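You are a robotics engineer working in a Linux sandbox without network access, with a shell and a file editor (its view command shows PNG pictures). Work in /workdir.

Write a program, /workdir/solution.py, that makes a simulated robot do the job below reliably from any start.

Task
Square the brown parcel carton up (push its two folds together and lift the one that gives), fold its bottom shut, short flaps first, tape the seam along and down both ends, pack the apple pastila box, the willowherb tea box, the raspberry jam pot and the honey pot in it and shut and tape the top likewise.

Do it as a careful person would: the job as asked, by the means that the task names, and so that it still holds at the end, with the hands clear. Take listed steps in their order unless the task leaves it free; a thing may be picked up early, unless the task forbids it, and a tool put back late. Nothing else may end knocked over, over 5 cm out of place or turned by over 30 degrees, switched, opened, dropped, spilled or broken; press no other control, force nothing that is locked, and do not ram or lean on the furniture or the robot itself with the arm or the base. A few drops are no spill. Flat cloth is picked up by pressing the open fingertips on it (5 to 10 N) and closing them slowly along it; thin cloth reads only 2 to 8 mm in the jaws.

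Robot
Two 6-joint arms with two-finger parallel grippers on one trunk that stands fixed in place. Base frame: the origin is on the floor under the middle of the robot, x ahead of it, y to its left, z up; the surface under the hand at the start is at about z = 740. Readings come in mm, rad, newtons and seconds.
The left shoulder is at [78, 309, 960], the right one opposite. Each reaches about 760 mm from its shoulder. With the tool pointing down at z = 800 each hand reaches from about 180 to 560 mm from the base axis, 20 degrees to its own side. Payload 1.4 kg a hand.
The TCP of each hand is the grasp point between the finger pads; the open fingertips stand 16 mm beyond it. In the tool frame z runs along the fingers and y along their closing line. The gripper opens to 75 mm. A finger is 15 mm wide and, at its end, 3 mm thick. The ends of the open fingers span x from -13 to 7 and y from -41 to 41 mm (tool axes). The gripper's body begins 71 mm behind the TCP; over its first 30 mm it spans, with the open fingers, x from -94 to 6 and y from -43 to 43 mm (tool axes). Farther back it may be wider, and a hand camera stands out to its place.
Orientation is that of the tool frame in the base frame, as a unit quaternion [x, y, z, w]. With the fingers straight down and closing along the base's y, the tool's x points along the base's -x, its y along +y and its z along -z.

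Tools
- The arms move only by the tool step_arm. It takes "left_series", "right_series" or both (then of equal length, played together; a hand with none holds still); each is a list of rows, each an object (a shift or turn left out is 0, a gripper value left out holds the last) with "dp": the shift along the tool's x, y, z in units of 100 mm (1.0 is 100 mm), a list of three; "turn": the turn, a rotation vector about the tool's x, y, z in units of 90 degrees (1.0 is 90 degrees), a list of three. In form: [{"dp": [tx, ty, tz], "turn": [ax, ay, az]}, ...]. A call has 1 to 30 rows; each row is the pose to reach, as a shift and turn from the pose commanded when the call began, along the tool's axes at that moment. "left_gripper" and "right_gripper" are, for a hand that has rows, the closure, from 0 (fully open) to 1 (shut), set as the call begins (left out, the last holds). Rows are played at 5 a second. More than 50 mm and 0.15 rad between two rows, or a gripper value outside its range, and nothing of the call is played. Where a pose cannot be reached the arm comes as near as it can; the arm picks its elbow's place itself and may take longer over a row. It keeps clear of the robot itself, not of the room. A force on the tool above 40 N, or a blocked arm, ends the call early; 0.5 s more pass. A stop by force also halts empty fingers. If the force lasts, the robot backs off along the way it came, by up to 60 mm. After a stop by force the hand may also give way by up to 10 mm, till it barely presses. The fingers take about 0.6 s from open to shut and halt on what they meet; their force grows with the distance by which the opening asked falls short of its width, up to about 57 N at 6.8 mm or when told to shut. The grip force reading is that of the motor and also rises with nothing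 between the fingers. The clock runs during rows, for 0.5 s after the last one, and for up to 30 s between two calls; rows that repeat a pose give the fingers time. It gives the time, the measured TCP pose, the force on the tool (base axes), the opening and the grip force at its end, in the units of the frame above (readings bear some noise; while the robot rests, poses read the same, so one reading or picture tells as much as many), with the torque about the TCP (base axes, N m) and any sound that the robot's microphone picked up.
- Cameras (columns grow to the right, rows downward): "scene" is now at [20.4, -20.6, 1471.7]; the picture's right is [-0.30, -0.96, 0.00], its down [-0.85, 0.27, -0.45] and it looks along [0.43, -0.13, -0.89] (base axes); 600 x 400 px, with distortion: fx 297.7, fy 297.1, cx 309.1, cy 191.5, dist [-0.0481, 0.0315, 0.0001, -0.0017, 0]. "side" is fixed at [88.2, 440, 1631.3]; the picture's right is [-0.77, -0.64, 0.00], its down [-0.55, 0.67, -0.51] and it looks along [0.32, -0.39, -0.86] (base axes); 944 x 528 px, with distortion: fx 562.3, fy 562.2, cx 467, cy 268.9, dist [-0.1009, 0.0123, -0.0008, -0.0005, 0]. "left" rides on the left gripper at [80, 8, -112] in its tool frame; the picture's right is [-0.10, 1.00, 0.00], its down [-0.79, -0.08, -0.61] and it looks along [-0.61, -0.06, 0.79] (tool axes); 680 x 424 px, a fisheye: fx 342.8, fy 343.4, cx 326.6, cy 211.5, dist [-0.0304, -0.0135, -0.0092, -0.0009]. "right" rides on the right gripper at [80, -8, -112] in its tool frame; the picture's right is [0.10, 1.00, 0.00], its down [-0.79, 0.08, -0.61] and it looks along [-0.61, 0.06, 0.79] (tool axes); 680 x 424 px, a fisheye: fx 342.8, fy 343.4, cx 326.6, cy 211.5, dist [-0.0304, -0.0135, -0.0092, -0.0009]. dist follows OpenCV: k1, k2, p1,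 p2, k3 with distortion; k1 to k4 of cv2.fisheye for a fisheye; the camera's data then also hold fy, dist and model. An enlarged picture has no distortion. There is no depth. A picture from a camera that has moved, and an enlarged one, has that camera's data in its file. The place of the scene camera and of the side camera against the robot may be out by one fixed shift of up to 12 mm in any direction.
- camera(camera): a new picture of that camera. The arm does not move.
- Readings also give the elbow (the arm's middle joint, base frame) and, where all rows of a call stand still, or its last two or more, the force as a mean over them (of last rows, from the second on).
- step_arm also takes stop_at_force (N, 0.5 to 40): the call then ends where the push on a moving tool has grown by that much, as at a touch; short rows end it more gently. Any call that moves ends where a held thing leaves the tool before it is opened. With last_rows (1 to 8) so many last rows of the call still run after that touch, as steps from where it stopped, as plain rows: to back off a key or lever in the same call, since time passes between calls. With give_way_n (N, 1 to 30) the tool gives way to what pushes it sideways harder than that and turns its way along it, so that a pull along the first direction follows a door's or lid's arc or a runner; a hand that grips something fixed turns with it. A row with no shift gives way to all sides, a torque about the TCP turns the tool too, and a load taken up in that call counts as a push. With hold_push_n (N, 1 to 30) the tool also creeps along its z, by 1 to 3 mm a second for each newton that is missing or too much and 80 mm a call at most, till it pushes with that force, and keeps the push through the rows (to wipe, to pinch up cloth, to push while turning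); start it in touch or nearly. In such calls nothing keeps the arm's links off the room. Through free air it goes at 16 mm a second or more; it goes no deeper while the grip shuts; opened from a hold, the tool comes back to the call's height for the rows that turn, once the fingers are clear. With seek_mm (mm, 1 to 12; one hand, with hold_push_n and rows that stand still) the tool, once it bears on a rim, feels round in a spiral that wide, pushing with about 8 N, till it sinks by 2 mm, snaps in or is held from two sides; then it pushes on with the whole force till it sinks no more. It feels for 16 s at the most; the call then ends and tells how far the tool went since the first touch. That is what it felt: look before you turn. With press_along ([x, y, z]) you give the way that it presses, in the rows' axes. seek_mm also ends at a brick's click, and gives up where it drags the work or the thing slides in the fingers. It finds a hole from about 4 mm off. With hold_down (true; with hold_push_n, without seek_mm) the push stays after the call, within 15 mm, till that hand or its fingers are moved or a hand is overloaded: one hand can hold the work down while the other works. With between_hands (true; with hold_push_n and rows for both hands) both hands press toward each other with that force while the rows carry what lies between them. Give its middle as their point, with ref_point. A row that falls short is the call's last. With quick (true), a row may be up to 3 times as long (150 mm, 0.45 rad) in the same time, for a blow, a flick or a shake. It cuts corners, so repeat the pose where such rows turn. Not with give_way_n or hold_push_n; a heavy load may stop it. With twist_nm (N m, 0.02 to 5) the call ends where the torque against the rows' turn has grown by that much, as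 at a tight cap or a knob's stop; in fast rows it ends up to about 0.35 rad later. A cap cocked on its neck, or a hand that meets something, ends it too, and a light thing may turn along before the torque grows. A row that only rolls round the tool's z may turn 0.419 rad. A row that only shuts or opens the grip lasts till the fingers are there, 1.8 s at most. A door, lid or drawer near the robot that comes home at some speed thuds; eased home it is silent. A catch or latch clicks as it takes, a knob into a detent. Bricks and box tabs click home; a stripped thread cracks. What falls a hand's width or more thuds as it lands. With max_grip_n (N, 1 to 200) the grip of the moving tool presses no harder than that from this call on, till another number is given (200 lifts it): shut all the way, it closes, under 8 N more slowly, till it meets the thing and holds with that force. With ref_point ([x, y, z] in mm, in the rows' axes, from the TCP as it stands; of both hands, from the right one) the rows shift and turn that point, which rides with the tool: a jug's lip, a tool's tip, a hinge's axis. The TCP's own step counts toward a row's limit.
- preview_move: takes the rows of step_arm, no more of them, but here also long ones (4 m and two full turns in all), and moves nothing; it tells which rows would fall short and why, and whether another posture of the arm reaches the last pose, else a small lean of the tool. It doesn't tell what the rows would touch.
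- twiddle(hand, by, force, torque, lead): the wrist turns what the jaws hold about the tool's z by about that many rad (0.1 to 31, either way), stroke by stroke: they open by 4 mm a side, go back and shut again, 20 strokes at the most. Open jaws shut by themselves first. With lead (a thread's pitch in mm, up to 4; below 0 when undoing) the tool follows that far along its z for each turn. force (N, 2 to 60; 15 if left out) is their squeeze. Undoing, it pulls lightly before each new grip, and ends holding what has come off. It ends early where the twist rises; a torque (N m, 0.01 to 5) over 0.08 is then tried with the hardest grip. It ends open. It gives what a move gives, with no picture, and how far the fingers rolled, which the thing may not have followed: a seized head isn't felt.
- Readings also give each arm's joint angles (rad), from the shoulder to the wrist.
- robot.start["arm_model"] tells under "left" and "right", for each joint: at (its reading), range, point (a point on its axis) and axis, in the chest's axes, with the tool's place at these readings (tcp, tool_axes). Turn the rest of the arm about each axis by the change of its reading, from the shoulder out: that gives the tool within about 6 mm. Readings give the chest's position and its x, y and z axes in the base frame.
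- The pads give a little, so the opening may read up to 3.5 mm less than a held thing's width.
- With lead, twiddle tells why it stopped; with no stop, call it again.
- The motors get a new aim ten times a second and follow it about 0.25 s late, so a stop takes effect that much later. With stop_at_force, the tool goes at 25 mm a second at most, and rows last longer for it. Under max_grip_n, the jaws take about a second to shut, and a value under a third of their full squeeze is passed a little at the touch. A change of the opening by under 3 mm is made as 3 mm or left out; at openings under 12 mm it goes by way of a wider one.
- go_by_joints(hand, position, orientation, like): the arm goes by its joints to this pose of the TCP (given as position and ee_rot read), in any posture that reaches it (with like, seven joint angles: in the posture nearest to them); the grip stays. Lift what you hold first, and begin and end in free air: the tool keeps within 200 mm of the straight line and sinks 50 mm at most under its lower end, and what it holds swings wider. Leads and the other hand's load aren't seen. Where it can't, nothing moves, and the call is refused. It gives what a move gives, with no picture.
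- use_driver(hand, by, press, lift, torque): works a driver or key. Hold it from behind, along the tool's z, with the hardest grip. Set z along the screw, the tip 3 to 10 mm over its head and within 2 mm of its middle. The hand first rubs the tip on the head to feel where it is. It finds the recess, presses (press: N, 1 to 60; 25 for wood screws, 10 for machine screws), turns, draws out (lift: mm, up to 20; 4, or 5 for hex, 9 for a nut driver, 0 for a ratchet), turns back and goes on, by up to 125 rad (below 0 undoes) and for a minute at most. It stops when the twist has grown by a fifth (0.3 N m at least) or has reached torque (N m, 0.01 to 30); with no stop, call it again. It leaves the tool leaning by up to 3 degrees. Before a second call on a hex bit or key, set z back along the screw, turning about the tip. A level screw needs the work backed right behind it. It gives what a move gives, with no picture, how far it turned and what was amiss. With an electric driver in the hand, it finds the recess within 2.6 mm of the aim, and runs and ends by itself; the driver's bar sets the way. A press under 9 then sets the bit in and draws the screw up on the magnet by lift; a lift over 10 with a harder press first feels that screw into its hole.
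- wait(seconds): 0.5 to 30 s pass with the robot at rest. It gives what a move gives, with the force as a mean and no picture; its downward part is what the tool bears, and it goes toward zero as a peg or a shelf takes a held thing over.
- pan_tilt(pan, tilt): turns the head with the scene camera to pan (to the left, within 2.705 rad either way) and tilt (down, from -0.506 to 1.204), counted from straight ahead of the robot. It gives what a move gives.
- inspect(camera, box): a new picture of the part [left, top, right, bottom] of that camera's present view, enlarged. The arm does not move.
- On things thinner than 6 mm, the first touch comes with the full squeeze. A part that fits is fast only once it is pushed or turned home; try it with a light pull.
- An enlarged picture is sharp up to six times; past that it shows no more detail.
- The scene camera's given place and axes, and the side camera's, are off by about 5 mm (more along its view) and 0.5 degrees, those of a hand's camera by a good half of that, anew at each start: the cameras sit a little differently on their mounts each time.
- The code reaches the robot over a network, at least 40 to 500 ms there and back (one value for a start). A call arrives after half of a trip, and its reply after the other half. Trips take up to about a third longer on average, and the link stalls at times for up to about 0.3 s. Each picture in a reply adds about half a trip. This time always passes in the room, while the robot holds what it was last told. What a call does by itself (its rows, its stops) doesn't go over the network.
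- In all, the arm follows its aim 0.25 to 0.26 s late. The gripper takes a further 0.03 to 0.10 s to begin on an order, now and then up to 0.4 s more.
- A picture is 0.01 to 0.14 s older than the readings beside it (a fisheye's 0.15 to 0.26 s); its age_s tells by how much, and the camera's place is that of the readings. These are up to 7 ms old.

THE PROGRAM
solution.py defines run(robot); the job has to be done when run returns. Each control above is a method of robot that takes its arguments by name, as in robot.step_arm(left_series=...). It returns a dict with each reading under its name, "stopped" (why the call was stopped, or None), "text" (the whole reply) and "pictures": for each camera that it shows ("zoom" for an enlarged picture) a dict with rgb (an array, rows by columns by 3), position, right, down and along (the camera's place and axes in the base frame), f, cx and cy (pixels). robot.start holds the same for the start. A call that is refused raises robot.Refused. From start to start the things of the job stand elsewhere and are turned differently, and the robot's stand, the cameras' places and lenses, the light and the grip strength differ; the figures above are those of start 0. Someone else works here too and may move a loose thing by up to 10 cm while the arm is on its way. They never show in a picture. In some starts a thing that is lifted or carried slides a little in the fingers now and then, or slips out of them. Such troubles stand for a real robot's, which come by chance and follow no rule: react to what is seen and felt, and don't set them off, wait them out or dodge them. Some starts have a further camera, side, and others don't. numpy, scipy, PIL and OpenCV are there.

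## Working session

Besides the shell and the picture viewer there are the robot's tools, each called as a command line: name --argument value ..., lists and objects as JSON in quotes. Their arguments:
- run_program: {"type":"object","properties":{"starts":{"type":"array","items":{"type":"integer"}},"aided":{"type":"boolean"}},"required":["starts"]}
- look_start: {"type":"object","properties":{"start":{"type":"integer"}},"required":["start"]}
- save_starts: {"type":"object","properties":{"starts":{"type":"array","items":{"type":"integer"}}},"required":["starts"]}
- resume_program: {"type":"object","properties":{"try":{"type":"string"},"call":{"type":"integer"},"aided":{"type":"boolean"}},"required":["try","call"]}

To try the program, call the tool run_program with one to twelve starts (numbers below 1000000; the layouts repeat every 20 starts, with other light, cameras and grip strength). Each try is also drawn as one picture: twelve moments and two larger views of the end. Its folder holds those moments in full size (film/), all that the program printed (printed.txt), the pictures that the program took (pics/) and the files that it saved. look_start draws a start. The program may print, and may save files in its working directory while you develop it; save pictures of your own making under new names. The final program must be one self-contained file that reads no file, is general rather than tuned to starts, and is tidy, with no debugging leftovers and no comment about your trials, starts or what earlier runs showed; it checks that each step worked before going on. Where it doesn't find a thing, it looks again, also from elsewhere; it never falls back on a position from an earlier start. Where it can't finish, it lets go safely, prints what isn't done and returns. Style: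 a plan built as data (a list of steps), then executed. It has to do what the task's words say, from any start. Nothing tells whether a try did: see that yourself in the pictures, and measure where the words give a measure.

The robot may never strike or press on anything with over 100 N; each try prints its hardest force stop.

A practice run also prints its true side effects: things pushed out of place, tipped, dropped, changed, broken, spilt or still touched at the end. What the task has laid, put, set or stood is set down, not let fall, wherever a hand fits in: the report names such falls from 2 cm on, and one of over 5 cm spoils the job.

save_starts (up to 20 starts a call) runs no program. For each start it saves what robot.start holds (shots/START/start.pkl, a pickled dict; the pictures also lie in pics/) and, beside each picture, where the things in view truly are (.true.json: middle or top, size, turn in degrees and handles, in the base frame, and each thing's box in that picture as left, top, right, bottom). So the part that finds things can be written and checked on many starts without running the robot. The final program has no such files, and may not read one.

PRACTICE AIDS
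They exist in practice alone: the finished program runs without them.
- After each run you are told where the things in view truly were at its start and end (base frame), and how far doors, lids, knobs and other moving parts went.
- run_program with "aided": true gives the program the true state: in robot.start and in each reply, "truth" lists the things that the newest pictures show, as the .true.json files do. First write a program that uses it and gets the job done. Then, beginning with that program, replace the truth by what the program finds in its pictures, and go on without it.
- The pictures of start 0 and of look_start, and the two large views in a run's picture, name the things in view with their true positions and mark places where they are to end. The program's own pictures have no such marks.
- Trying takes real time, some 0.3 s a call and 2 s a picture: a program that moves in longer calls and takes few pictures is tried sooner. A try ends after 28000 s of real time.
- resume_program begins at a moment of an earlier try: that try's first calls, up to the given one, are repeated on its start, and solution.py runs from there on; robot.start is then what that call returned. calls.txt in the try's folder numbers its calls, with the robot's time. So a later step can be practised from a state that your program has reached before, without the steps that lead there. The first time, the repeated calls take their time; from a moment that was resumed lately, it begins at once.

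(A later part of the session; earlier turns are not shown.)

```bash
cd /workdir && cat src/b_things.py src/c_see.py
```

```text
# ---------------------------------------------------------------- shapes
# A shape is an array of boxes; a box is four rows: its middle and its three edges.

def block(middle, size):
    return np.array([[middle, *np.diag(size)]], float)


def drum(middle, radius, height, sides=20):
    plank = block(0 * Z, (2 * radius, 2 * radius * np.tan(np.pi / sides), height))
    return np.vstack([placed(plank, middle, turn(Z, a)) for a in np.arange(0, 180, 360 / sides)])


def bar(begin, end, thickness):
    across = unit(np.cross(end - begin, vec(0.01, 0.02, 1))) * thickness
    along = unit(end - begin)
    return np.array([[(begin + end) / 2, end - begin + along * thickness, across, np.cross(along, across)]])


def placed(shape, p, R):
    shape = shape @ R.T
    shape[:, 0] += p
    return shape


def first_hit(eye, rays, shape):
    """How far along each ray the shape is met, in lengths of that ray; infinite for a miss."""
    into_box = np.linalg.inv(shape[:, 1:]).transpose(0, 2, 1)
    start = (into_box @ (eye - shape[:, 0])[..., None]).astype(np.float32)
    slowness = 1 / (into_box @ rays.T + 1e-12).astype(np.float32)
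    middle, half = -start * slowness, np.abs(slowness) / 2
    enter, leave = (middle - half).max(1), (middle + half).min(1)
    return np.where((enter < leave) & (enter > 0), enter, np.inf).min(0)


def arm_shape(hand, pose, opening):
    """A generous hull of an arm, for what it hides in a picture."""
    q = joints(hand, pose)
    out = vec(np.cos(q[0]), np.sin(q[0]), 0)
    pitch = q[1:4].sum() - np.pi / 2
    elbow = SHOULDER[hand] + 20 * out + UPPER_ARM * (np.sin(q[1]) * out + np.cos(q[1]) * Z)
    wrist = pose.p - pose.R @ WRIST_TO_TCP
    cuff = wrist - 74 * (np.cos(pitch) * out - np.sin(pitch) * Z)
    parts = [((-44, 0, -130), (86, 86, 120)), ((-44, 0, -78), (112, 125, 40)), ((48, 0, -119), (106, 44, 34))]
    for side in (-1, 1):
        parts += [((x, side * (opening / 2 + y), z), size) for x, y, z, size in (
            (-4, 2, 8, (30, 14, 26)), (-18, 6, -14, (58, 24, 22)), (-44, 14, -45, (110, 42, 42)))]
    tool = placed(np.vstack([block(*part) for part in parts]), pose.p, pose.R)
    return np.vstack([bar(SHOULDER[hand], elbow, 90), bar(elbow + 35 * Z, cuff, 95), bar(cuff, wrist, 80), tool])


# ---------------------------------------------------------------- the things

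LENGTH, WIDTH, FLAP, CARD = 200.0, 140.0, 70.5, 3.5
SHORT_HINGE, LONG_HINGE = 47.0, 50.5                  # from the middle of the walls
MIDDLE_HEIGHT = {"": 73.0, "bottom": 121.0, "top": 54.0}      # of the walls, with that end up
BOARD, TAB = 8.0, 52.0                                # the goods' board; the tape down each end
# How the upper left, right, far and near flap rest as they are folded one by one; 90 is shut.
FOLDS = ((0, 0, 0, 0), (56, 0, 0, 0), (56, 50, 0, 0), (84, 87, 42, 0), (85, 86, 42, 42), (90, 90, 90, 90))


@dataclass
class Carton:
    """Lying, the place is the middle of the wall on the table; standing, that of the footprint."""
    place: Place
    end_up: str = ""                                  # "" while it lies, "bottom" or "top"
    corner: float = 2.0                               # the angle at its folds, 90 when square
    flaps: tuple = FOLDS[0]
    taped: bool = False                               # its bottom, the far end if it lies again
    name, colour, turns, least_fit = "carton", "brown", range(-36, 37, 9), 0.62

    def at(self, x=0.0, y=0.0, z=0.0):
        """A point of the standing carton, z counted from its shut upper face."""
        return self.place.at(x, y, MIDDLE_HEIGHT[self.end_up] + LONG_HINGE + CARD + z)

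    @property
    def spread(self):
        """How unsure its place, its corner and its flaps are."""
        return vec(30, 30, 10, 8 if self.corner > 5 and not self.taped else 0.1,
                   *[8 if 12 < flap < 80 else 1.5 if self.end_up and flap < 80 else 0.2 for flap in self.flaps])

    @property
    def square(self):
        return self.corner > 82

    @property
    def other_states(self):
        """What else it may look like after a step has gone wrong."""
        if self.end_up:
            states = [replace(self, corner=90, flaps=flaps) for flaps in FOLDS]
            return states + [replace(self, end_up="", flaps=FOLDS[0])] * (max(self.flaps) < 25)
        standing = replace(self, end_up="top" if self.taped else "bottom", corner=90)
        if self.taped:
            return [standing, replace(standing, end_up="bottom", flaps=FOLDS[-1], taped=False)]
        return [standing] + [replace(self, corner=corner) for corner in (2, 15, 30, 45, 60, 75, 90)]

    def varied(self, by):
        return replace(self, place=self.place.moved(*by[:3]), corner=self.corner + by[3],
                       flaps=tuple(self.flaps + by[4:]))

    @property
    def shape(self):
        c, s = cos_sin(self.corner)
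        along, across = LENGTH * Y, WIDTH * vec(0, -c, s)
        walls = ((along / 2, across, SHORT_HINGE), (-along / 2, -across, SHORT_HINGE),
                 (across / 2, -along, LONG_HINGE), (-across / 2, along, LONG_HINGE))
        boxes = []
        for (middle, edge, hinge), flap in zip(walls, self.flaps):
            out = unit(vec(0, edge[2], -edge[1]))
            boxes.append([middle + out * CARD / 2, edge + 2 * unit(edge), 2 * hinge * X, out * CARD])
            for end, angle in ((-X, flap), (X, 90 * self.taped)):
                c, s = cos_sin(angle)
                reach, face = (end * c - out * s) * FLAP, (out * c + end * s) * CARD
                boxes.append([middle + end * hinge + (reach + face) / 2, edge - 4 * unit(edge), reach, face])
        if self.end_up:
            return placed(np.array(boxes), self.place.at(z=MIDDLE_HEIGHT[self.end_up]), self.place.R @ turn(Y, 90))
        return placed(np.array(boxes), self.place.at(*(across / 2 + CARD * Z)), self.place.R)


@dataclass
class Solid:
    """A rigid thing on the table."""
    place: Place
    spread, least_fit = vec(30, 30, 10), 0.45

    def varied(self, by):
        return replace(self, place=self.place.moved(*by))

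    @property
    def shape(self):
        return placed(self.own_shape, self.place.at(), self.place.R)


class Gun(Solid):
    """The tape gun's own frame has x toward its nose and z up while it lies on its side plate."""
    name, colour, turns = "tape gun", "orange", range(-80, 81, 10)
    own_shape = np.vstack([drum(vec(35.5, 7.5, 29), 55, 48), block((-93.5, -17.3, 29), (120, 22, 30))])


GUN_HEIGHT, GUN_WEIGHT, HANDLE_WIDTH = 29.0, 4.2, 22.0
GUN_HULL = np.vstack([block((68, 0, 0), (190, 145, 74)), block((-90, -17, 0), (140, 40, 46))])
GUN_MASS_CENTRE, ROLLER = vec(10, -10, 0), vec(141.5, -50.5, 0)
HANDLE_MIDDLE, HANDLE_NECK = vec(-80, -17.3, -5), vec(-46, -17.3, -5)


@dataclass
class Good(Solid):
    name: str
    colour: str
    size: tuple                                       # between the jaws, along them, height
    grip_height: float
    squeeze: float
    weight: float
    slot: tuple                                       # x and y of its foot in the carton
    hand_yaw: float                                   # of the hand in the carton
    lean: tuple                                       # of the hand toward x and y there

    @property
    def round(self):
        return self.size[0] == self.size[1]

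    @property
    def turns(self):
        return [0] if self.round else range(-90, 90, 10)

    @property
    def own_shape(self):
        """All of a box; of a pot, the lid that bears its colour."""
        if self.round:
            return drum(Z * (BOARD + self.size[2] - 6), self.size[0] / 2, 12)
        return block(Z * (BOARD + self.size[2] / 2), self.size)


GOODS_AREA = Place(480, 100)                          # where the search for the goods begins
PASTILA = Good(GOODS_AREA, "apple pastila box", "pink", (45, 110, 35), 34, 12, 1.0, (-38, 39), -90, (13, -12))
TEA = Good(GOODS_AREA, "willowherb tea box", "green", (45, 75, 70), 62, 12, 0.6, (36, 50), -90, (-12, 0))
JAM = Good(GOODS_AREA, "raspberry jam pot", "red", (52, 52, 74), 65, 25, 1.9, (-35, -64), 0, (0, 12))
HONEY = Good(GOODS_AREA, "honey pot", "yellow", (52, 52, 74), 65, 25, 1.9, (35, -64), -180, (0, 12))


# ---------------------------------------------------------------- seeing

def colour_map(rgb, colour):
    """How much each pixel looks like a thing of that colour, from 0 to 1."""
    rgb = cv2.GaussianBlur(rgb.astype(np.float32), (0, 0), 0.8)
    pixels = rgb[::5, ::5].reshape(-1, 3)
    tint = (pixels[:, 0] - pixels[:, 2]) / (pixels[:, 0] + pixels[:, 2] + 30)
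    grey = np.median(np.vstack([pixels[(tint > -0.11) & (tint < 0.04) & (pixels[:, 1] > 75)], [[130] * 3] * 300]), 0)
    r, g, b = np.moveaxis(rgb * grey.mean() / grey, 2, 0)

    def ramp(value, low, high):
        return np.clip((value - low) / (high - low), 0, 1)

    def above(one, other, low, high):
        return ramp((one - other) / (one + other + 30), low, high)

    glare = min(1.75 * grey.mean(), 240)
    white = ramp(rgb.min(2), 0.8 * glare, glare)
    if colour == "brown":
        likeness = above(r, b, 0.04, 0.17)
    elif colour == "orange":
        likeness = np.maximum(above(r, b, 0.05, 0.22), white * above(r, b, -0.02, 0.01))
    elif colour == "red":
        likeness = above(r, g, 0.1, 0.3) * above(r, b, 0.1, 0.28)
    elif colour == "yellow":
        likeness = above(np.minimum(r, g), b, 0.15, 0.35)
    elif colour == "green":
        likeness = np.maximum(above(g, np.maximum(r, b), 0, 0.07), white / 2)
    else:
        likeness = np.maximum(above((r + b) / 2, g, 0.01, 0.05) * above(r, b, 0.3, 0.22), white / 2)
    return cv2.morphologyEx(likeness.astype(np.float32), cv2.MORPH_CLOSE, np.ones((5, 5)))


class View:
    """A picture and the pose of its camera. A coarse grid of rays tells what is hidden in it."""
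    CELL = 5

    def __init__(self, picture, correction=small_motion(np.zeros(6))):
        self.rgb = picture["rgb"]
        self.focus = vec(picture["f"], picture.get("fy", picture["f"]))
        self.centre = vec(picture["cx"], picture["cy"])
        self.fisheye = [*picture["dist"][::-1], 1] if picture.get("model") == "fisheye" else None
        axes = Rotation.from_matrix(np.c_[picture["right"], picture["down"], picture["along"]])
        self.pose = correction @ Goal(vec(*picture["position"]), axes.as_matrix())
        self.cells = np.s_[self.CELL // 2::self.CELL, self.CELL // 2::self.CELL]
        self.grid = np.dstack(np.indices(self.rgb.shape[:2])[::-1])[self.cells]
        self.hidden = np.zeros(self.grid.shape[:2], bool)

    def project(self, points, pose=None):
        pose = pose or self.pose
        local = (np.atleast_2d(points) - pose.p) @ pose.R
        scale = 1 / local[:, 2]
        if self.fisheye:
            radius = np.hypot(local[:, 0], local[:, 1]) + 1e-9
            angle = np.arctan2(radius, local[:, 2])
            scale = angle * np.polyval(self.fisheye, np.minimum(angle, 1.3) ** 2) / radius
        return local[:, :2] * scale[:, None] * self.focus + self.centre

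    def rays(self, pixels):
        plane = (np.reshape(pixels, (-1, 2)) - self.centre) / self.focus
        radius = np.hypot(*plane.T) + 1e-9
        angle = np.arctan(radius)
        if self.fisheye:
            angles = np.linspace(0, 1.4, 60)
            angle = np.interp(radius, angles * np.polyval(self.fisheye, angles ** 2), angles)
        return np.c_[plane * (np.sin(angle) / radius)[:, None], np.cos(angle)] @ self.pose.R.T

    def depth(self, shape):
        return first_hit(self.pose.p, self.rays(self.grid), shape).reshape(self.hidden.shape)

    def hide(self, shape, before=np.inf):
        self.hidden |= self.depth(shape) < before

    def colour(self, colour):
        """The colour's map, with no number where the picture is hidden."""
        hidden = cv2.resize(self.hidden.astype(np.uint8), self.rgb.shape[1::-1], interpolation=cv2.INTER_NEAREST)
        return np.where(hidden, np.nan, colour_map(self.rgb, colour))


def sample(image, pixels):
    return ndimage.map_coordinates(image, [pixels[..., 1], pixels[..., 0]], order=1, cval=np.nan)


class Outline:
    """Points on a shape's outline, each matched to the edge of its colour within so many pixels."""

    def __init__(self, view, pose, colour, shape, reach):
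        box, axis = np.nonzero(np.linalg.norm(shape[:, 1:], axis=2) > CARD + 1)
        counts = (np.linalg.norm(shape[box, 1 + axis], axis=1) / 7).astype(int) + 1
        along = np.concatenate([(np.arange(n) + 0.5) / n - 0.5 for n in counts])
        box, axis = (np.tile(np.repeat(index, counts), 4) for index in (box, axis))
        spot = np.vstack([np.c_[along, np.tile(corner, (len(along), 1))]
                          for corner in ((-0.5, -0.5), (-0.5, 0.5), (0.5, -0.5), (0.5, 0.5))])
        self.box, self.spot = box, np.take_along_axis(spot, (np.arange(3) - axis[:, None]) % 3, 1)
        points, edges = self.points(shape), shape[box, 1 + axis]
        aside = np.cross(points - pose.p, edges)
        aside *= 0.3 / np.linalg.norm(aside, axis=1, keepdims=True)
        free = [np.isinf(first_hit(pose.p, points + sign * aside - pose.p, shape)) for sign in (1, -1)]
        pixels = view.project(points, pose)
        normals = (view.project(points + edges / 1000, pose) - pixels)[:, ::-1] * (-1, 1)
        normals *= np.where(free[0], 1, -1)[:, None] / np.linalg.norm(normals, axis=1, keepdims=True)
        rim = free[0] != free[1]
        seen = np.flatnonzero(rim & np.isfinite(sample(colour, pixels + 5 * normals)
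                                                + sample(colour, pixels - 5 * normals)))
        steps = np.arange(-reach - 3, reach + 3.1, 1 / 3)
        profiles = sample(colour, pixels[seen, None] + normals[seen, None] * steps[:, None])
        drops = np.nan_to_num(-ndimage.gaussian_filter1d(profiles, 3.6, order=1, truncate=2.5))[:, 9:-9]
        drops *= 1 - 0.4 * (steps[9:-9] / reach) ** 2
        sharp = drops.max(1) > 0.022
        kept = seen[sharp]
        self.box, self.spot, self.normals = box[kept], self.spot[kept], normals[kept]
        self.targets = pixels[kept] + self.normals * steps[9:-9][drops.argmax(1)[sharp], None]
        self.view, self.count, self.seen = view, rim.sum(), len(seen)

    def points(self, shape):
        return shape[self.box, 0] + np.einsum("ni,nij->nj", self.spot, shape[self.box, 1:])

    def misses(self, shape, pose):
        return ((self.view.project(self.points(shape), pose) - self.targets) * self.normals).sum(1)


def fit(views, colour, scene, spread, reaches=(24, 16, 10, 6, 4, 4)):
    """Vary scene(values), a shape and the views' poses, till its outlines lie on the colour's edges.
    Gives the values and, for each view, the shares of the outline that are in sight and that fit."""
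    maps, values = [view.colour(colour) for view in views], np.zeros(len(spread))
    for reach in reaches:
        shape, poses = scene(values * spread)
        outlines = [Outline(*sight, shape, reach) for sight in zip(views, poses, maps)]

        def misses(at):
            shape, poses = scene(at * spread)
            return [outline.misses(shape, pose) for outline, pose in zip(outlines, poses)]

        miss, step = np.concatenate(misses(values)), 0 * values
        slopes = np.array([np.concatenate(misses(values + e / 100)) - miss for e in np.eye(len(values))]) * 100
        for scale in reach * vec(1 / 2, 1 / 3, 1 / 4, 1 / 5, 1 / 5):
            weighted = slopes / (scale ** 2 + (miss + step @ slopes) ** 2) / 2
            step = -np.linalg.solve(weighted @ slopes.T + np.eye(len(values)), weighted @ miss + values)
        values = values + step
    in_sight = [outline.seen / max(outline.count, 1) for outline in outlines]
    fitting = [(np.abs(miss) < 2.5).sum() / max(outline.seen, 1) for outline, miss in zip(outlines, misses(values))]
    return values * spread, np.array(in_sight), np.array(fitting)


def search(view, thing):
    """The thing moved to where it covers most of its colour and has least of it round about."""
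    colour = np.nan_to_num(cv2.blur(view.colour(thing.colour), (view.CELL,) * 2)[view.cells], nan=0.2)
    for turns in (thing.turns, [t for t in thing.turns if abs(t) < 25]):
        trials = []
        for yaw in turns:
            trial = replace(thing, place=thing.place.moved(0, 0, yaw))
            inside = np.isfinite(view.depth(trial.shape))
            pattern = 2.5 * inside - 1.5 * ndimage.binary_dilation(inside, iterations=3)
            scores = signal.correlate(colour - 0.2, pattern, method="fft")
            cell = np.unravel_index(scores.argmax(), scores.shape) - vec(*inside.shape) + 1
            middle = trial.shape[:, 0].mean(0)
            ray = view.rays(view.project(middle) + cell[::-1] * view.CELL)[0]
            shift = view.pose.p + ray * (middle[2] - view.pose.p[2]) / min(ray[2], -0.1) - middle
            trials.append((scores.max(), replace(trial, place=trial.place.moved(*shift[:2]))))
        thing = max(trials, key=lambda trial: trial[0])[1]
    return thing


def match(view, thing):
    """The share of its outline that fits where the thing fits best, and the thing there."""
    best = (0.0, None)
    for searching in (False, True):
        guess = search(view, thing) if searching else thing
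        by, in_sight, fitting = fit([view], thing.colour, lambda by: (guess.varied(by).shape, [view.pose]),
                                    guess.spread)
        found = guess.varied(by)
        filling = view.colour(thing.colour)[view.cells][np.isfinite(view.depth(found.shape))]
        if in_sight[0] > 0.25 and (filling > 0.7).sum() > 0.03 * len(filling) and fitting[0] > best[0]:
            best = (fitting[0], found)
        if best[0] > 0.8:
            break
    return best


def shows_tape(view, carton, spots):
    """Whether the carton is more orange at each (y, z) of its middle plane than beside it."""
    red, _, blue = np.moveaxis(cv2.blur(view.rgb.astype(np.float32), (5, 5)), 2, 0)
    near, middle, far = (sample((red - blue) / (red + blue + 10), view.project([carton.at(x, *spot) for spot in spots]))
                         for x in (-42, 0, 42))
    print('tape', I(100 * near), I(100 * middle), I(100 * far))  # DEV
    return all(middle > np.fmin(near, far) + 0.08)


class Eyes:
    """Finds things by their outlines. The head is turned once and then stays as it is."""
    SCENE_SPREAD = vec(10, 10, 10, 0.5, 0.5, 0.5)
    MOUNT_SPREAD = vec(2.5, 2.5, 2.5, 0.25, 0.25, 0.25)
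    SKEW_SPREAD = vec(0.4, 0.5, 0.5, 2.2, 1.5, 1.8, 2.5, 2.5, 3, 0.3, 1, 0.1)

    def __init__(self, robot, arms):
        self.robot, self.arms = robot, arms
        self.mount = {camera: small_motion(np.zeros(6)) for camera in HANDS + ("scene",)}
        self.in_hand = dict.fromkeys(HANDS)           # shapes in the tool's frame
        self.overview = None

    def face_the_table(self):
        self.robot.pan_tilt(pan=-0.42, tilt=0.92)
        self.overview = View(self.robot.camera(camera="scene")["pictures"]["scene"])

    def close_up(self, point, radius):
        """An enlarged picture from the head of what lies within the radius of a point."""
        half = radius * self.overview.focus / ((point - self.overview.pose.p) @ self.overview.pose.R[:, 2])
        half = np.minimum(half, len(self.overview.rgb) / 2 - 1)
        middle = np.clip(self.overview.project(point)[0], half, self.overview.rgb.shape[1::-1] - half)
        reply = self.robot.inspect(camera="scene", box=[int(v) for v in (*(middle - half), *(middle + half))])
        return self.without_arms(View(reply["pictures"]["zoom"], self.mount["scene"]))

    def from_hand(self, hand):
        correction = self.arms.pose(hand) @ self.mount[hand] @ self.arms.read_pose(hand).inverse
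        return self.without_arms(View(self.robot.camera(camera=hand)["pictures"][hand], correction))

    def without_arms(self, view):
        for hand in HANDS:
            pose = self.arms.pose(hand)
            view.hide(arm_shape(hand, pose, self.arms.opening(hand)))
            if self.in_hand[hand] is not None:
                view.hide(placed(self.in_hand[hand], pose.p, pose.R))
        return view

    def find(self, thing, margin=60, view=None, others=(), or_else=()):
        """The thing as it is seen within the margin of where it is thought to be, or None.
        Other states that it may be in are taken if they fit better."""
        shape = thing.shape
        middle = shape[:, 0].mean(0)
        size = (np.linalg.norm(shape[:, 0] - middle, axis=1) + np.linalg.norm(shape[:, 1], axis=1) / 3).max()
        view = view or self.close_up(middle, size + margin)
        for other in others:
            view.hide(other.shape, np.linalg.norm(middle - view.pose.p))
        matches = [match(view, state) for state in (thing, *or_else)]
        fitting, found = matches[np.argmax([fitting - 0.015 * (k > 0) for k, (fitting, _) in enumerate(matches)])]
        return found if fitting > thing.least_fit else None

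    def calibrate(self, carton, overhead, shots):
        """Learn the errors of arms and cameras from pictures of the flat carton: one from the
        head, and some as (hand, its pose as read, view)."""
        spreads = [vec(30, 30, 5), self.SCENE_SPREAD] + [self.MOUNT_SPREAD] * 2 + [self.SKEW_SPREAD] * 2

        def errors(values):
            place, scene, *rest = np.split(values, np.cumsum([len(spread) for spread in spreads])[:-1])
            mount = {hand: small_motion(part) for hand, part in zip(HANDS, rest[:2])}
            return (replace(carton, place=carton.place.moved(*place)),
                    dict(mount, scene=small_motion(scene, overhead.pose.p)),
                    {hand: Skew(hand, part) for hand, part in zip(HANDS, rest[2:])})

        def scene(values):
            flat, mount, skew = errors(values)
            return flat.shape, [mount["scene"] @ overhead.pose] + [
                skew[hand].true(read) @ mount[hand] @ read.inverse @ view.pose for hand, read, view in shots]

        values, _, fitting = fit([overhead] + [view for _, _, view in shots], carton.colour, scene,
                                 np.concatenate(spreads), (45, 35, 24, 16, 10, 6, 4, 3, 3))
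        if fitting[0] < 0.7 or np.percentile(fitting, 20) < 0.7:
            raise Trouble("the pictures of the flat carton do not agree")
        carton, self.mount, self.arms.skew = errors(values)
        return carton
```

```bash
cd /workdir && sed -n 1,400p src/d_job.py
```

```text
# ---------------------------------------------------------------- the job

PARKED = {"left": Goal(vec(280, 480, 980), heading(35, 80)),
          "right": Goal(vec(190, -570, 990), heading(-65, 80))}
LOOKING = {"left": Goal(vec(400, 40, 1060), heading(-35, 55)),
           "right": Goal(vec(380, -380, 1060), heading(-10, 55))}
# Joint angles from which a hand's camera sees the flat carton.
SURVEY = {
    "left": [(-44, 50, 51, 38, 105, 97), (-71, 35, 77, 63, 46, 101), (-73, 25, 99, 46, 46, 91),
             (-49, 12, 114, -5, 96, 103), (-40, 49, 50, 52, 132, -38), (-42, 43, 68, 66, 102, -70),
             (-29, 30, 99, 44, 143, -89), (-30, 43, 83, 8, 146, -87)],
    "right": [(-10, 17, 99, 74, 66, -28), (-14, -1, 107, 55, 77, -105), (47, 44, 92, 75, 145, -95),
              (65, 1, 127, 38, 141, -72), (27, 17, 100, 74, 112, 69), (-33, 49, 67, 69, 38, 82),
              (-41, 31, 121, 59, 29, 94), (-58, 3, 142, 14, 25, 91)]}
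# Where the arms reach best for each part of the work.
FLAT_PLACE = Place(415, -210, 0)
LYING_PLACE = Place(410, -225, 0)
FOLDING_PLACE = Place(425, -195, 0)
PACKING_PLACE = Place(315, -118, 22)
GUN_PLACE = Place(420, -620, 38)


class Job:
    """What is known of the robot and the things while the plan runs."""

    def __init__(self, robot):
        self.arms = Arms(robot)
        self.eyes = Eyes(robot, self.arms)
        self.carton, self.gun = Carton(Place(440, -160)), Gun(Place(470, -560))
        self.gun_home = self.gun_grasp = self.good_in_hand = None
        self.goods, self.packed = {}, set()           # those seen outside the carton; those in it
        self.attempt = 0

    def see(self, thing, hands_free=True, or_else=()):
        """Look for a thing from the head; failing that, with the arms away, and from the hands."""
        find = partial(self.eyes.find, thing, or_else=or_else,
                       others=[good for good in self.goods.values() if good.name != thing.name])
        found = find(40) if not or_else else None
        found = found or find(170)
        if found is None and hands_free:
            self.park(*HANDS)
            found = find(260)
            for hand in HANDS:
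                if found is None:
                    self.arms.swing(**{hand: LOOKING[hand]}, hold=2)
                    found = find(view=self.eyes.from_hand(hand))
                    self.park(hand)
        check(found, f"the {thing.name} is not seen as it should be")
        return found

    def see_carton(self, hands_free=True, **expected):
        self.carton = replace(self.carton, **expected)
        self.carton = self.see(self.carton, hands_free)
        return self.carton.place

    def see_gun(self):
        self.gun = self.see(self.gun)
        return self.gun.place

    def see_good(self, good):
        self.goods[good.name] = self.see(self.goods.get(good.name, good))
        return self.goods[good.name].place

    def park(self, *hands):
        away = {hand: PARKED[hand] for hand in hands if self.arms.goal[hand].rows_to(PARKED[hand], 20) > 1}
        if away:
            self.arms.swing(**away)

    def approach(self, place, see, hover, **options):
        """Bring the hands to their hover goals at a thing, till it is seen to have stayed put."""
        for _ in range(4):
            goals = hover(place)
            self.arms.swing(**goals, **options)
            place, before = see(), place
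            if place.near(before, 12, 6):
                if any(self.arms.goal[hand].rows_to(goal, 20) > 1 for hand, goal in goals.items()):
                    self.arms.swing(**goals)
                return place
        raise Trouble("a thing does not stay where it is")

    def holds(self, hand, width):
        return abs(self.arms.opening(hand) - width) < 2.5 + width / 8

    def pinch_flap(self, hand):
        self.arms.move(jaws={hand: 0}, hold=2, max_grip_n=200)
        check(self.holds(hand, CARD), f"the {hand} hand missed a flap")


def leaning(lean):
    """The turn that makes an upright thing lean toward x and y by these angles."""
    return turn(Y, lean[0]) @ turn(X, -lean[1])


def leaned_in(hand, point, R, spot=0 * Z):
    """A spot of the tool on a point, the hand leaning toward its shoulder as the reach demands."""
    toward = unit((SHOULDER[hand] - point)[:2])
    goals = [tip_at(point, leaning(toward * lean) @ R, spot) for lean in range(0, 40, 2)]
    return max(goals, key=lambda goal: min(room(hand, goal), 0.08))


def prodding(hand, place, point, lean, spot=FINGERTIP):
    """A fingertip on a point, from the hand's own side: the jaws lie along the place's y and the
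    hand leans outward. It is pitched as steeply as the arm's reach allows."""
    tilt = place.R @ turn(X, -lean if hand == "left" else lean)
    goals = [tip_at(point, tilt @ heading(0, pitch), spot) for pitch in range(86, 40, -3)]
    return max(goals, key=lambda goal: min(room(hand, goal), 0.3))


def from_end(place, side, lean, tipped=0.0, flip=1):
    """Tool axes for a hand at the carton's left (1) or right (-1) end with the jaws across the
    carton, leaning outward, the fingers tipped away from the robot. With flip -1 the sloping
    edge of the fingers is on the outside."""
    (c, s), (ct, st) = cos_sin(lean), cos_sin(tipped)
    down, outward = vec(st, 0, -ct), side * Y
    x, z = flip * (outward * c + down * s), down * c - outward * s
    return place.R @ np.c_[x, np.cross(z, x), z]


def look_around(job):
    """Find the things, and learn from the flat carton how hands and cameras truly stand."""
    arms, eyes = job.arms, job.eyes
    job.park(*HANDS)
    eyes.face_the_table()
    place, shots = job.see_carton(), []
    for hand in HANDS:
        for angles in SURVEY[hand]:
            arms.swing(**{hand: pose_of(hand, np.radians(angles))}, hold=2)
            shots.append((hand, arms.read_pose(hand), eyes.from_hand(hand)))
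        job.park(hand)
    check(job.see_carton().near(place, 2, 1), "the carton was moved while it was measured")
    job.carton = eyes.calibrate(job.carton, eyes.close_up(place.at(0, -WIDTH / 2), 215), shots)


# ---------------------------------------------------------------- squaring and turning the carton

def slide_flat_carton(job):
    """Draw the flat carton with two fingertips to where both hands have room at its folds."""
    arms = job.arms

    def fingers(place, height, force=0.0):
        point = place.at(0, -70, 2 * CARD + height)
        return leaned_in("right", point, heading(place.yaw, 90), FINGERTIP).pushing(-Z * force)

    for force in (6, 8, 10):
        place = job.approach(job.carton.place, job.see_carton, lambda at: {"right": fingers(at, 85)},
                             jaws={"right": 75})
        arms.move(right=[fingers(place, 15), fingers(place, 0, force)], step=15)
        arms.move(right=fingers(FLAT_PLACE, 0, force), step=12, within=50)
        arms.move(right=fingers(FLAT_PLACE, 70), step=20)
        if job.see_carton(place=FLAT_PLACE).near(FLAT_PLACE, 35, 9):
            return
    raise Trouble("the flat carton does not slide")


def open_carton(job):
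    """Push the two folds together and lift the right one, which gives, till the walls stand."""
    arms, gape = job.arms, (15, 19, 11)[job.attempt % 3]
    upper_finger = vec(4, gape / 2 + 2.5, 16)         # level with the fold when the other is on the table
    first = job.carton.corner if job.carton.corner > 6 else 0

    def tips(place, corner=0.0, gap=0.0, heights=(0.0, 0.0), force=0.0):
        c, s = cos_sin(corner)
        left = place.at(-10, LENGTH / 2 + gap, heights[0])
        right = place.at(-10, -LENGTH / 2 - WIDTH * c - gap, WIDTH * s + heights[1])
        push, down = unit(left - right) * force, Z * min(force, 2)
        planted = down + Z * force / 3 if corner < 70 else 0
        return {"left": prodding("left", place, left, 23 + corner / 10).pushing(-push * vec(1, 1, 0) - planted),
                "right": prodding("right", place, right, 24, upper_finger).pushing(
                    push if corner else push - down)}

    def too_far_apart():
        return (np.linalg.norm(arms.pose("left").tip - arms.pose("right").tip)
                - np.linalg.norm(arms.goal["left"].tip - arms.goal["right"].tip))

    place = job.approach(job.carton.place, job.see_carton, lambda at: tips(at, first, 14, (115, 90)),
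                         jaws={"left": 0, "right": gape})
    arms.reach(**tips(place, first, 14, (20, 28)))
    arms.move(**tips(place, first, 14, (-8, 0)), step=10)
    low = (arms.pose("left").tip[2] - TABLE,
           0 if first else (arms.pose("right").p + arms.pose("right").R @ upper_finger)[2] - TABLE)
    for force in (4,) if first else (6, 12, 18):
        arms.move(**tips(place, first, -3, low, force), step=5)
        check(too_far_apart() > -25, "a fingertip slipped off a fold")
    extra = 0.0
    for corner, force, at in ((20, 14, place), (38, 11, place), (52, 8, place), (64, 5, place),
                              (76, 4, LYING_PLACE), (90, 4, LYING_PLACE)):
        if corner > first:
            arms.move(**tips(at, corner, -3, (low[0] if at is place else 16, 0), force + extra), step=10, within=55)
            extra = np.clip(extra + 0.12 * (too_far_apart() + 5), -2, 8)
    job.see_carton(False, place=LYING_PLACE, corner=98)


def set_corners(job):
    """Press the walls over beyond the square and hold them there, so that they spring back to it."""
    arms, place = job.arms, job.carton.place

    def fold(corner, height=0.0):
        c, s = cos_sin(corner)
        return prodding("right", place, place.at(-10, -LENGTH / 2 - WIDTH * c, WIDTH * s + height), 24,
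                        vec(4, 10, 16))

    def top(corner, height=0.0):
        c, s = cos_sin(corner)
        return tip_at(place.at(0, 10 - WIDTH * c, 2 * CARD + WIDTH * s + height), from_end(place, 1, 55))

    beside = prodding("left", place, place.at(-10, 122, 60), 32)
    arms.move(right=fold(92).pushing(-Z * 3), left=arms.goal["left"].slack, step=15)
    arms.move(left=[beside, tip_at(place.at(0, 170, 180), top(90).R), top(110, 35)])
    arms.move(right=[fold(a).pushing(-Z * 3) for a in (102, 112)], step=12, jaws={"left": 50})
    arms.move(left=top(112).pushing(-Z * 3), step=15)
    arms.move(left=[top(a).pushing(-Z * 6) for a in (124, 135)], right=[fold(112, 20), fold(95, 50)], step=12)
    arms.wait(8)
    arms.move(left=[top(120), top(105), top(90, 5), top(90, 50)], step=12)
    job.park(*HANDS)
    job.see_carton(corner=90)
    check(job.carton.square, "the walls do not stay square")


def stand_carton(job, end_up, to):
    """Take it by the upper one of its near flaps and turn that end up."""
    arms = job.arms

    def on_flap(place, tilt, height=0.0, radius=48):
        c, s = cos_sin(tilt)
        along, across = LONG_HINGE + radius, WIDTH / 2 + CARD / 2
        point = place.at(across * s - along * c, 12,
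                         (MIDDLE_HEIGHT[end_up] + along) * s + (MIDDLE_HEIGHT[""] + across) * c + height)
        return tip_at(point, from_end(place, 1, 66, min(90 - tilt, 72)))

    job.park("right")
    place = job.approach(job.carton.place, job.see_carton, lambda at: {"left": on_flap(at, 0, 100, 95)},
                         jaws={"left": 50})
    arms.reach(left=on_flap(place, 0, 2, 92), step=20)
    arms.move(left=on_flap(place, 0, 2), step=12)
    arms.move(left=on_flap(place, 18, 15), jaws={"left": 22}, step=12)
    job.pinch_flap("left")
    arms.move(left=[on_flap(place, 40, 17), on_flap(FOLDING_PLACE, 70, 24), on_flap(to, 90, 28)], step=15)
    standing = on_flap(to, 90, 3)
    arms.move(left=standing, step=8)
    arms.move(jaws={"left": 30}, hold=2)
    arms.move(left=[standing.shifted(to.R @ vec(0, 25, 50)), standing.shifted(vec(-30, 130, 80))], step=20)
    job.see_carton(place=to, end_up=end_up)


def by_end_walls(place, height, gap=0.0, force=0.0, x=0.0):
    """The shut fingertips of both hands on the end walls."""
    return {hand: tip_at(place.at(x, side * (105 + gap), height),
                         place.R @ turn(X, -37 * side) @ heading(0, 62)).pushing(place.R @ Y * -side * force)
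            for hand, side in zip(HANDS, (1, -1))}


def take_by_end_walls(job, height, force, x=0.0):
    over = MIDDLE_HEIGHT[job.carton.end_up] + 130
    place = job.approach(job.carton.place, job.see_carton, lambda at: by_end_walls(at, over, 40),
                         jaws={"left": 0, "right": 0})
    job.arms.reach(**by_end_walls(place, height, 16, x=x))
    job.arms.move(**by_end_walls(place, height, 0, 1, x), step=8)
    job.arms.move(**by_end_walls(place, height, 0, force, x), step=8)


def leave_end_walls(job, place, height):
    job.arms.swing(**by_end_walls(place, height, 25), step=12)
    job.arms.move(**by_end_walls(place, 230, 50))


def shift_carton(job, to, force):
    """Slide the standing carton between the hands, unless it stands near enough."""
    height = 88
    for distance, angle in ((14, 5), (20, 7), (25, 9)):
        if job.carton.place.near(to, distance, angle):
            return
        take_by_end_walls(job, height, force)
        job.arms.reach(**by_end_walls(to, height + 3, 0, force), step=10)
        leave_end_walls(job, to, height)
        job.see_carton(place=to)
    check(job.carton.place.near(to, 30, 10), "the carton does not slide to its place")


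def tip_carton(job):
    """Lift it between two fingertips near its front, so that it swings onto its side."""
    arms, off_middle = job.arms, 46
    take_by_end_walls(job, 112, 6, -off_middle)
    arms.move(**by_end_walls(job.carton.place, 180, 0, 6, 10), step=8, hold=5)
    for height in (150, MIDDLE_HEIGHT[""] + off_middle - 4):
        arms.move(**by_end_walls(LYING_PLACE, height, 0, 6, -9), step=8)
    leave_end_walls(job, LYING_PLACE, height)
    job.see_carton(place=LYING_PLACE, end_up="", corner=90, flaps=FOLDS[0], taped=True)


# ---------------------------------------------------------------- folding the flaps

def across_short_flaps(carton, y, z, tipped=18, force=0.0):
    """The right hand's fingertips over the left short flap and its heel over the right one."""
    goal = tip_at(carton.at(-5, y, z), from_end(carton.place, -1, 37, tipped, -1))
    return goal.pushing(-Z * force).pushing(-Z * force, carton.at(-5, y - 110, z))


def fold_left_flap(job):
    """Bend it in the jaws, which does not push the walls askew, then press it on down."""
    arms, first = job.arms, job.carton.flaps[0]

    def on_flap(place, angle, lean, radius=48, gape=0.0, force=0.0, pitch=72):
        c, s = cos_sin(angle)
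        point = replace(job.carton, place=place).at(-10, 101.75 - radius * s, radius * c - 2 * CARD)
        return tip_at(point, place.R @ turn(X, lean) @ heading(0, pitch), vec(0, gape / 2, 16)).pushing(
            place.R @ vec(0, -min(c / 2, 0.25), -1) * force)

    job.park("left")
    flap = partial(on_flap, job.approach(job.carton.place, job.see_carton,
                                         lambda at: {"right": on_flap(at, first, 0, 98, pitch=58)},
                                         jaws={"right": 50}))
    arms.reach(right=flap(first, first), step=15)
    job.pinch_flap("right")
    arms.move(right=[flap(first, first, force=3), flap(28, 28, force=6)], step=10)
    check(job.holds("right", CARD), "the left flap is blocked")
    arms.move(right=[flap(a, a, force=6) for a in (45, 61)], step=10, within=20)
    arms.move(right=flap(76, 58, 52, 14, 6), jaws={"right": 14}, step=10)
    arms.move(right=[flap(92, 45, 52, 40, 5.5), flap(108, 35, 50, 40, 4.5)], jaws={"right": 40}, step=10, hold=8)
    arms.move(right=[flap(60, 35, 55, 40), flap(35, 25, 95, 40), flap(25, 10, 125, pitch=58)], step=20)
    job.see_carton(flaps=FOLDS[1])


def fold_right_flap(job):
    """Push it in against the left hand, which braces the other end."""
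    arms, carton = job.arms, job.carton
    left = carton.place.R @ Y

    def brace(gap, z=-22, force=0.0):
        return tip_at(carton.at(0, 105 + gap, z), from_end(carton.place, 1, 56)).pushing(-left * force)

    def on_flap(angle, radius, gap=0.0, force=0.0):
        c, s = cos_sin(angle)
        goal = across_short_flaps(carton, radius * s - 101.75 - (gap + 5) * c, radius * c + gap * s, 38 - angle / 5)
        return goal.shifted(carton.place.R @ X * 3).pushing((left * c - Z * s) * force)

    arms.swing(brace(45, 45), on_flap(0, 110, 35), jaws={"left": 60, "right": 0})
    arms.reach(brace(18), on_flap(0, 55, 18), step=20)
    for angle, force in ((10, 4), (35, 5.5), (65, 5), (95, 4)):
        arms.move(brace(0, force=max(force * cos_sin(angle)[0], 0)), on_flap(angle, 55, 0, force), step=10)
    arms.move([brace(20), brace(60, 45)], [on_flap(60, 60, 15), across_short_flaps(carton, -30, 65)], step=15)
    job.see_carton(False, flaps=FOLDS[2])


def hold_short_flaps(job):
    """Keep both down with the right hand, so that a long flap can pass over them."""
    arms, across = job.arms, partial(across_short_flaps, job.carton)
    if arms.goal["right"].rows_to(across(-30, 65), 50) > 2:
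        arms.swing(right=across(-60, 110), jaws={"right": 0})
    arms.reach(right=across(62, 58))
    arms.move(right=[across(62, 20), across(57, -3, force=2.5)], step=10, within=22)
    job.see_carton(False, flaps=(88, 92, 0, 0))


def on_long_flap(carton, side, angle, y=70, radius=51, force=0.0):
    """The left hand's jaws about the left corner of the far (1) or near (-1) long flap."""
    c, s = cos_sin(angle)
    hinge = vec(side * 71.75, y, -CARD)
    goal = tip_at(carton.at(*(hinge + radius * vec(-side * s, 0, c))),
                  from_end(carton.place, 1, 82, side * angle))
    return goal.pushing(-Z * force, carton.at(*hinge))


def take_long_flap(job, flap, angle):
    job.arms.swing(left=flap(angle, 165, 62), jaws={"left": 52})
    job.arms.reach(left=flap(angle, 125, 54))
    job.arms.move(left=flap(angle), step=15)
    job.pinch_flap("left")


def leave_long_flap(job, flap, angle):
    job.arms.move(left=flap(angle), step=15)
    job.arms.move(jaws={"left": 22}, hold=2)
    job.arms.move(left=flap(angle, 145, 60), step=20)


def spread_long_flaps(job):
    """Bend them a little outward, as they block the short ones when they lean in."""
    for side in (1, -1):
        flap = partial(on_long_flap, job.carton, side)
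        take_long_flap(job, flap, 0)
        job.arms.move(left=[flap(0, force=8), flap(-20, force=8)], step=10, hold=10)
        leave_long_flap(job, flap, -4)
        job.see_carton()


def fold_long_flap(job, side):
    """Take a long flap by its corner and crease it over the short ones."""
    arms, carton, index = job.arms, job.carton, 2 if side > 0 else 3
    flap = partial(on_long_flap, carton, side)
    take_long_flap(job, flap, carton.flaps[index])
    arms.move(left=[flap(a, force=1 + a / 8) for a in np.linspace(carton.flaps[index], 35, 4)[1:]], step=10, within=20)
    if side > 0:
        arms.move(right=[across_short_flaps(carton, *spot) for spot in ((45, 60), (20, 100), (-60, 100))], step=20)
    arms.move(left=[flap(a, force=1 + a / 8) for a in (50, 66, 80)], step=10)
    if arms.miss("left") > 10:
        arms.move(left=flap(73, force=10), step=10)
    arms.wait(25)
    arms.move(left=flap(62, force=4), step=15)
```

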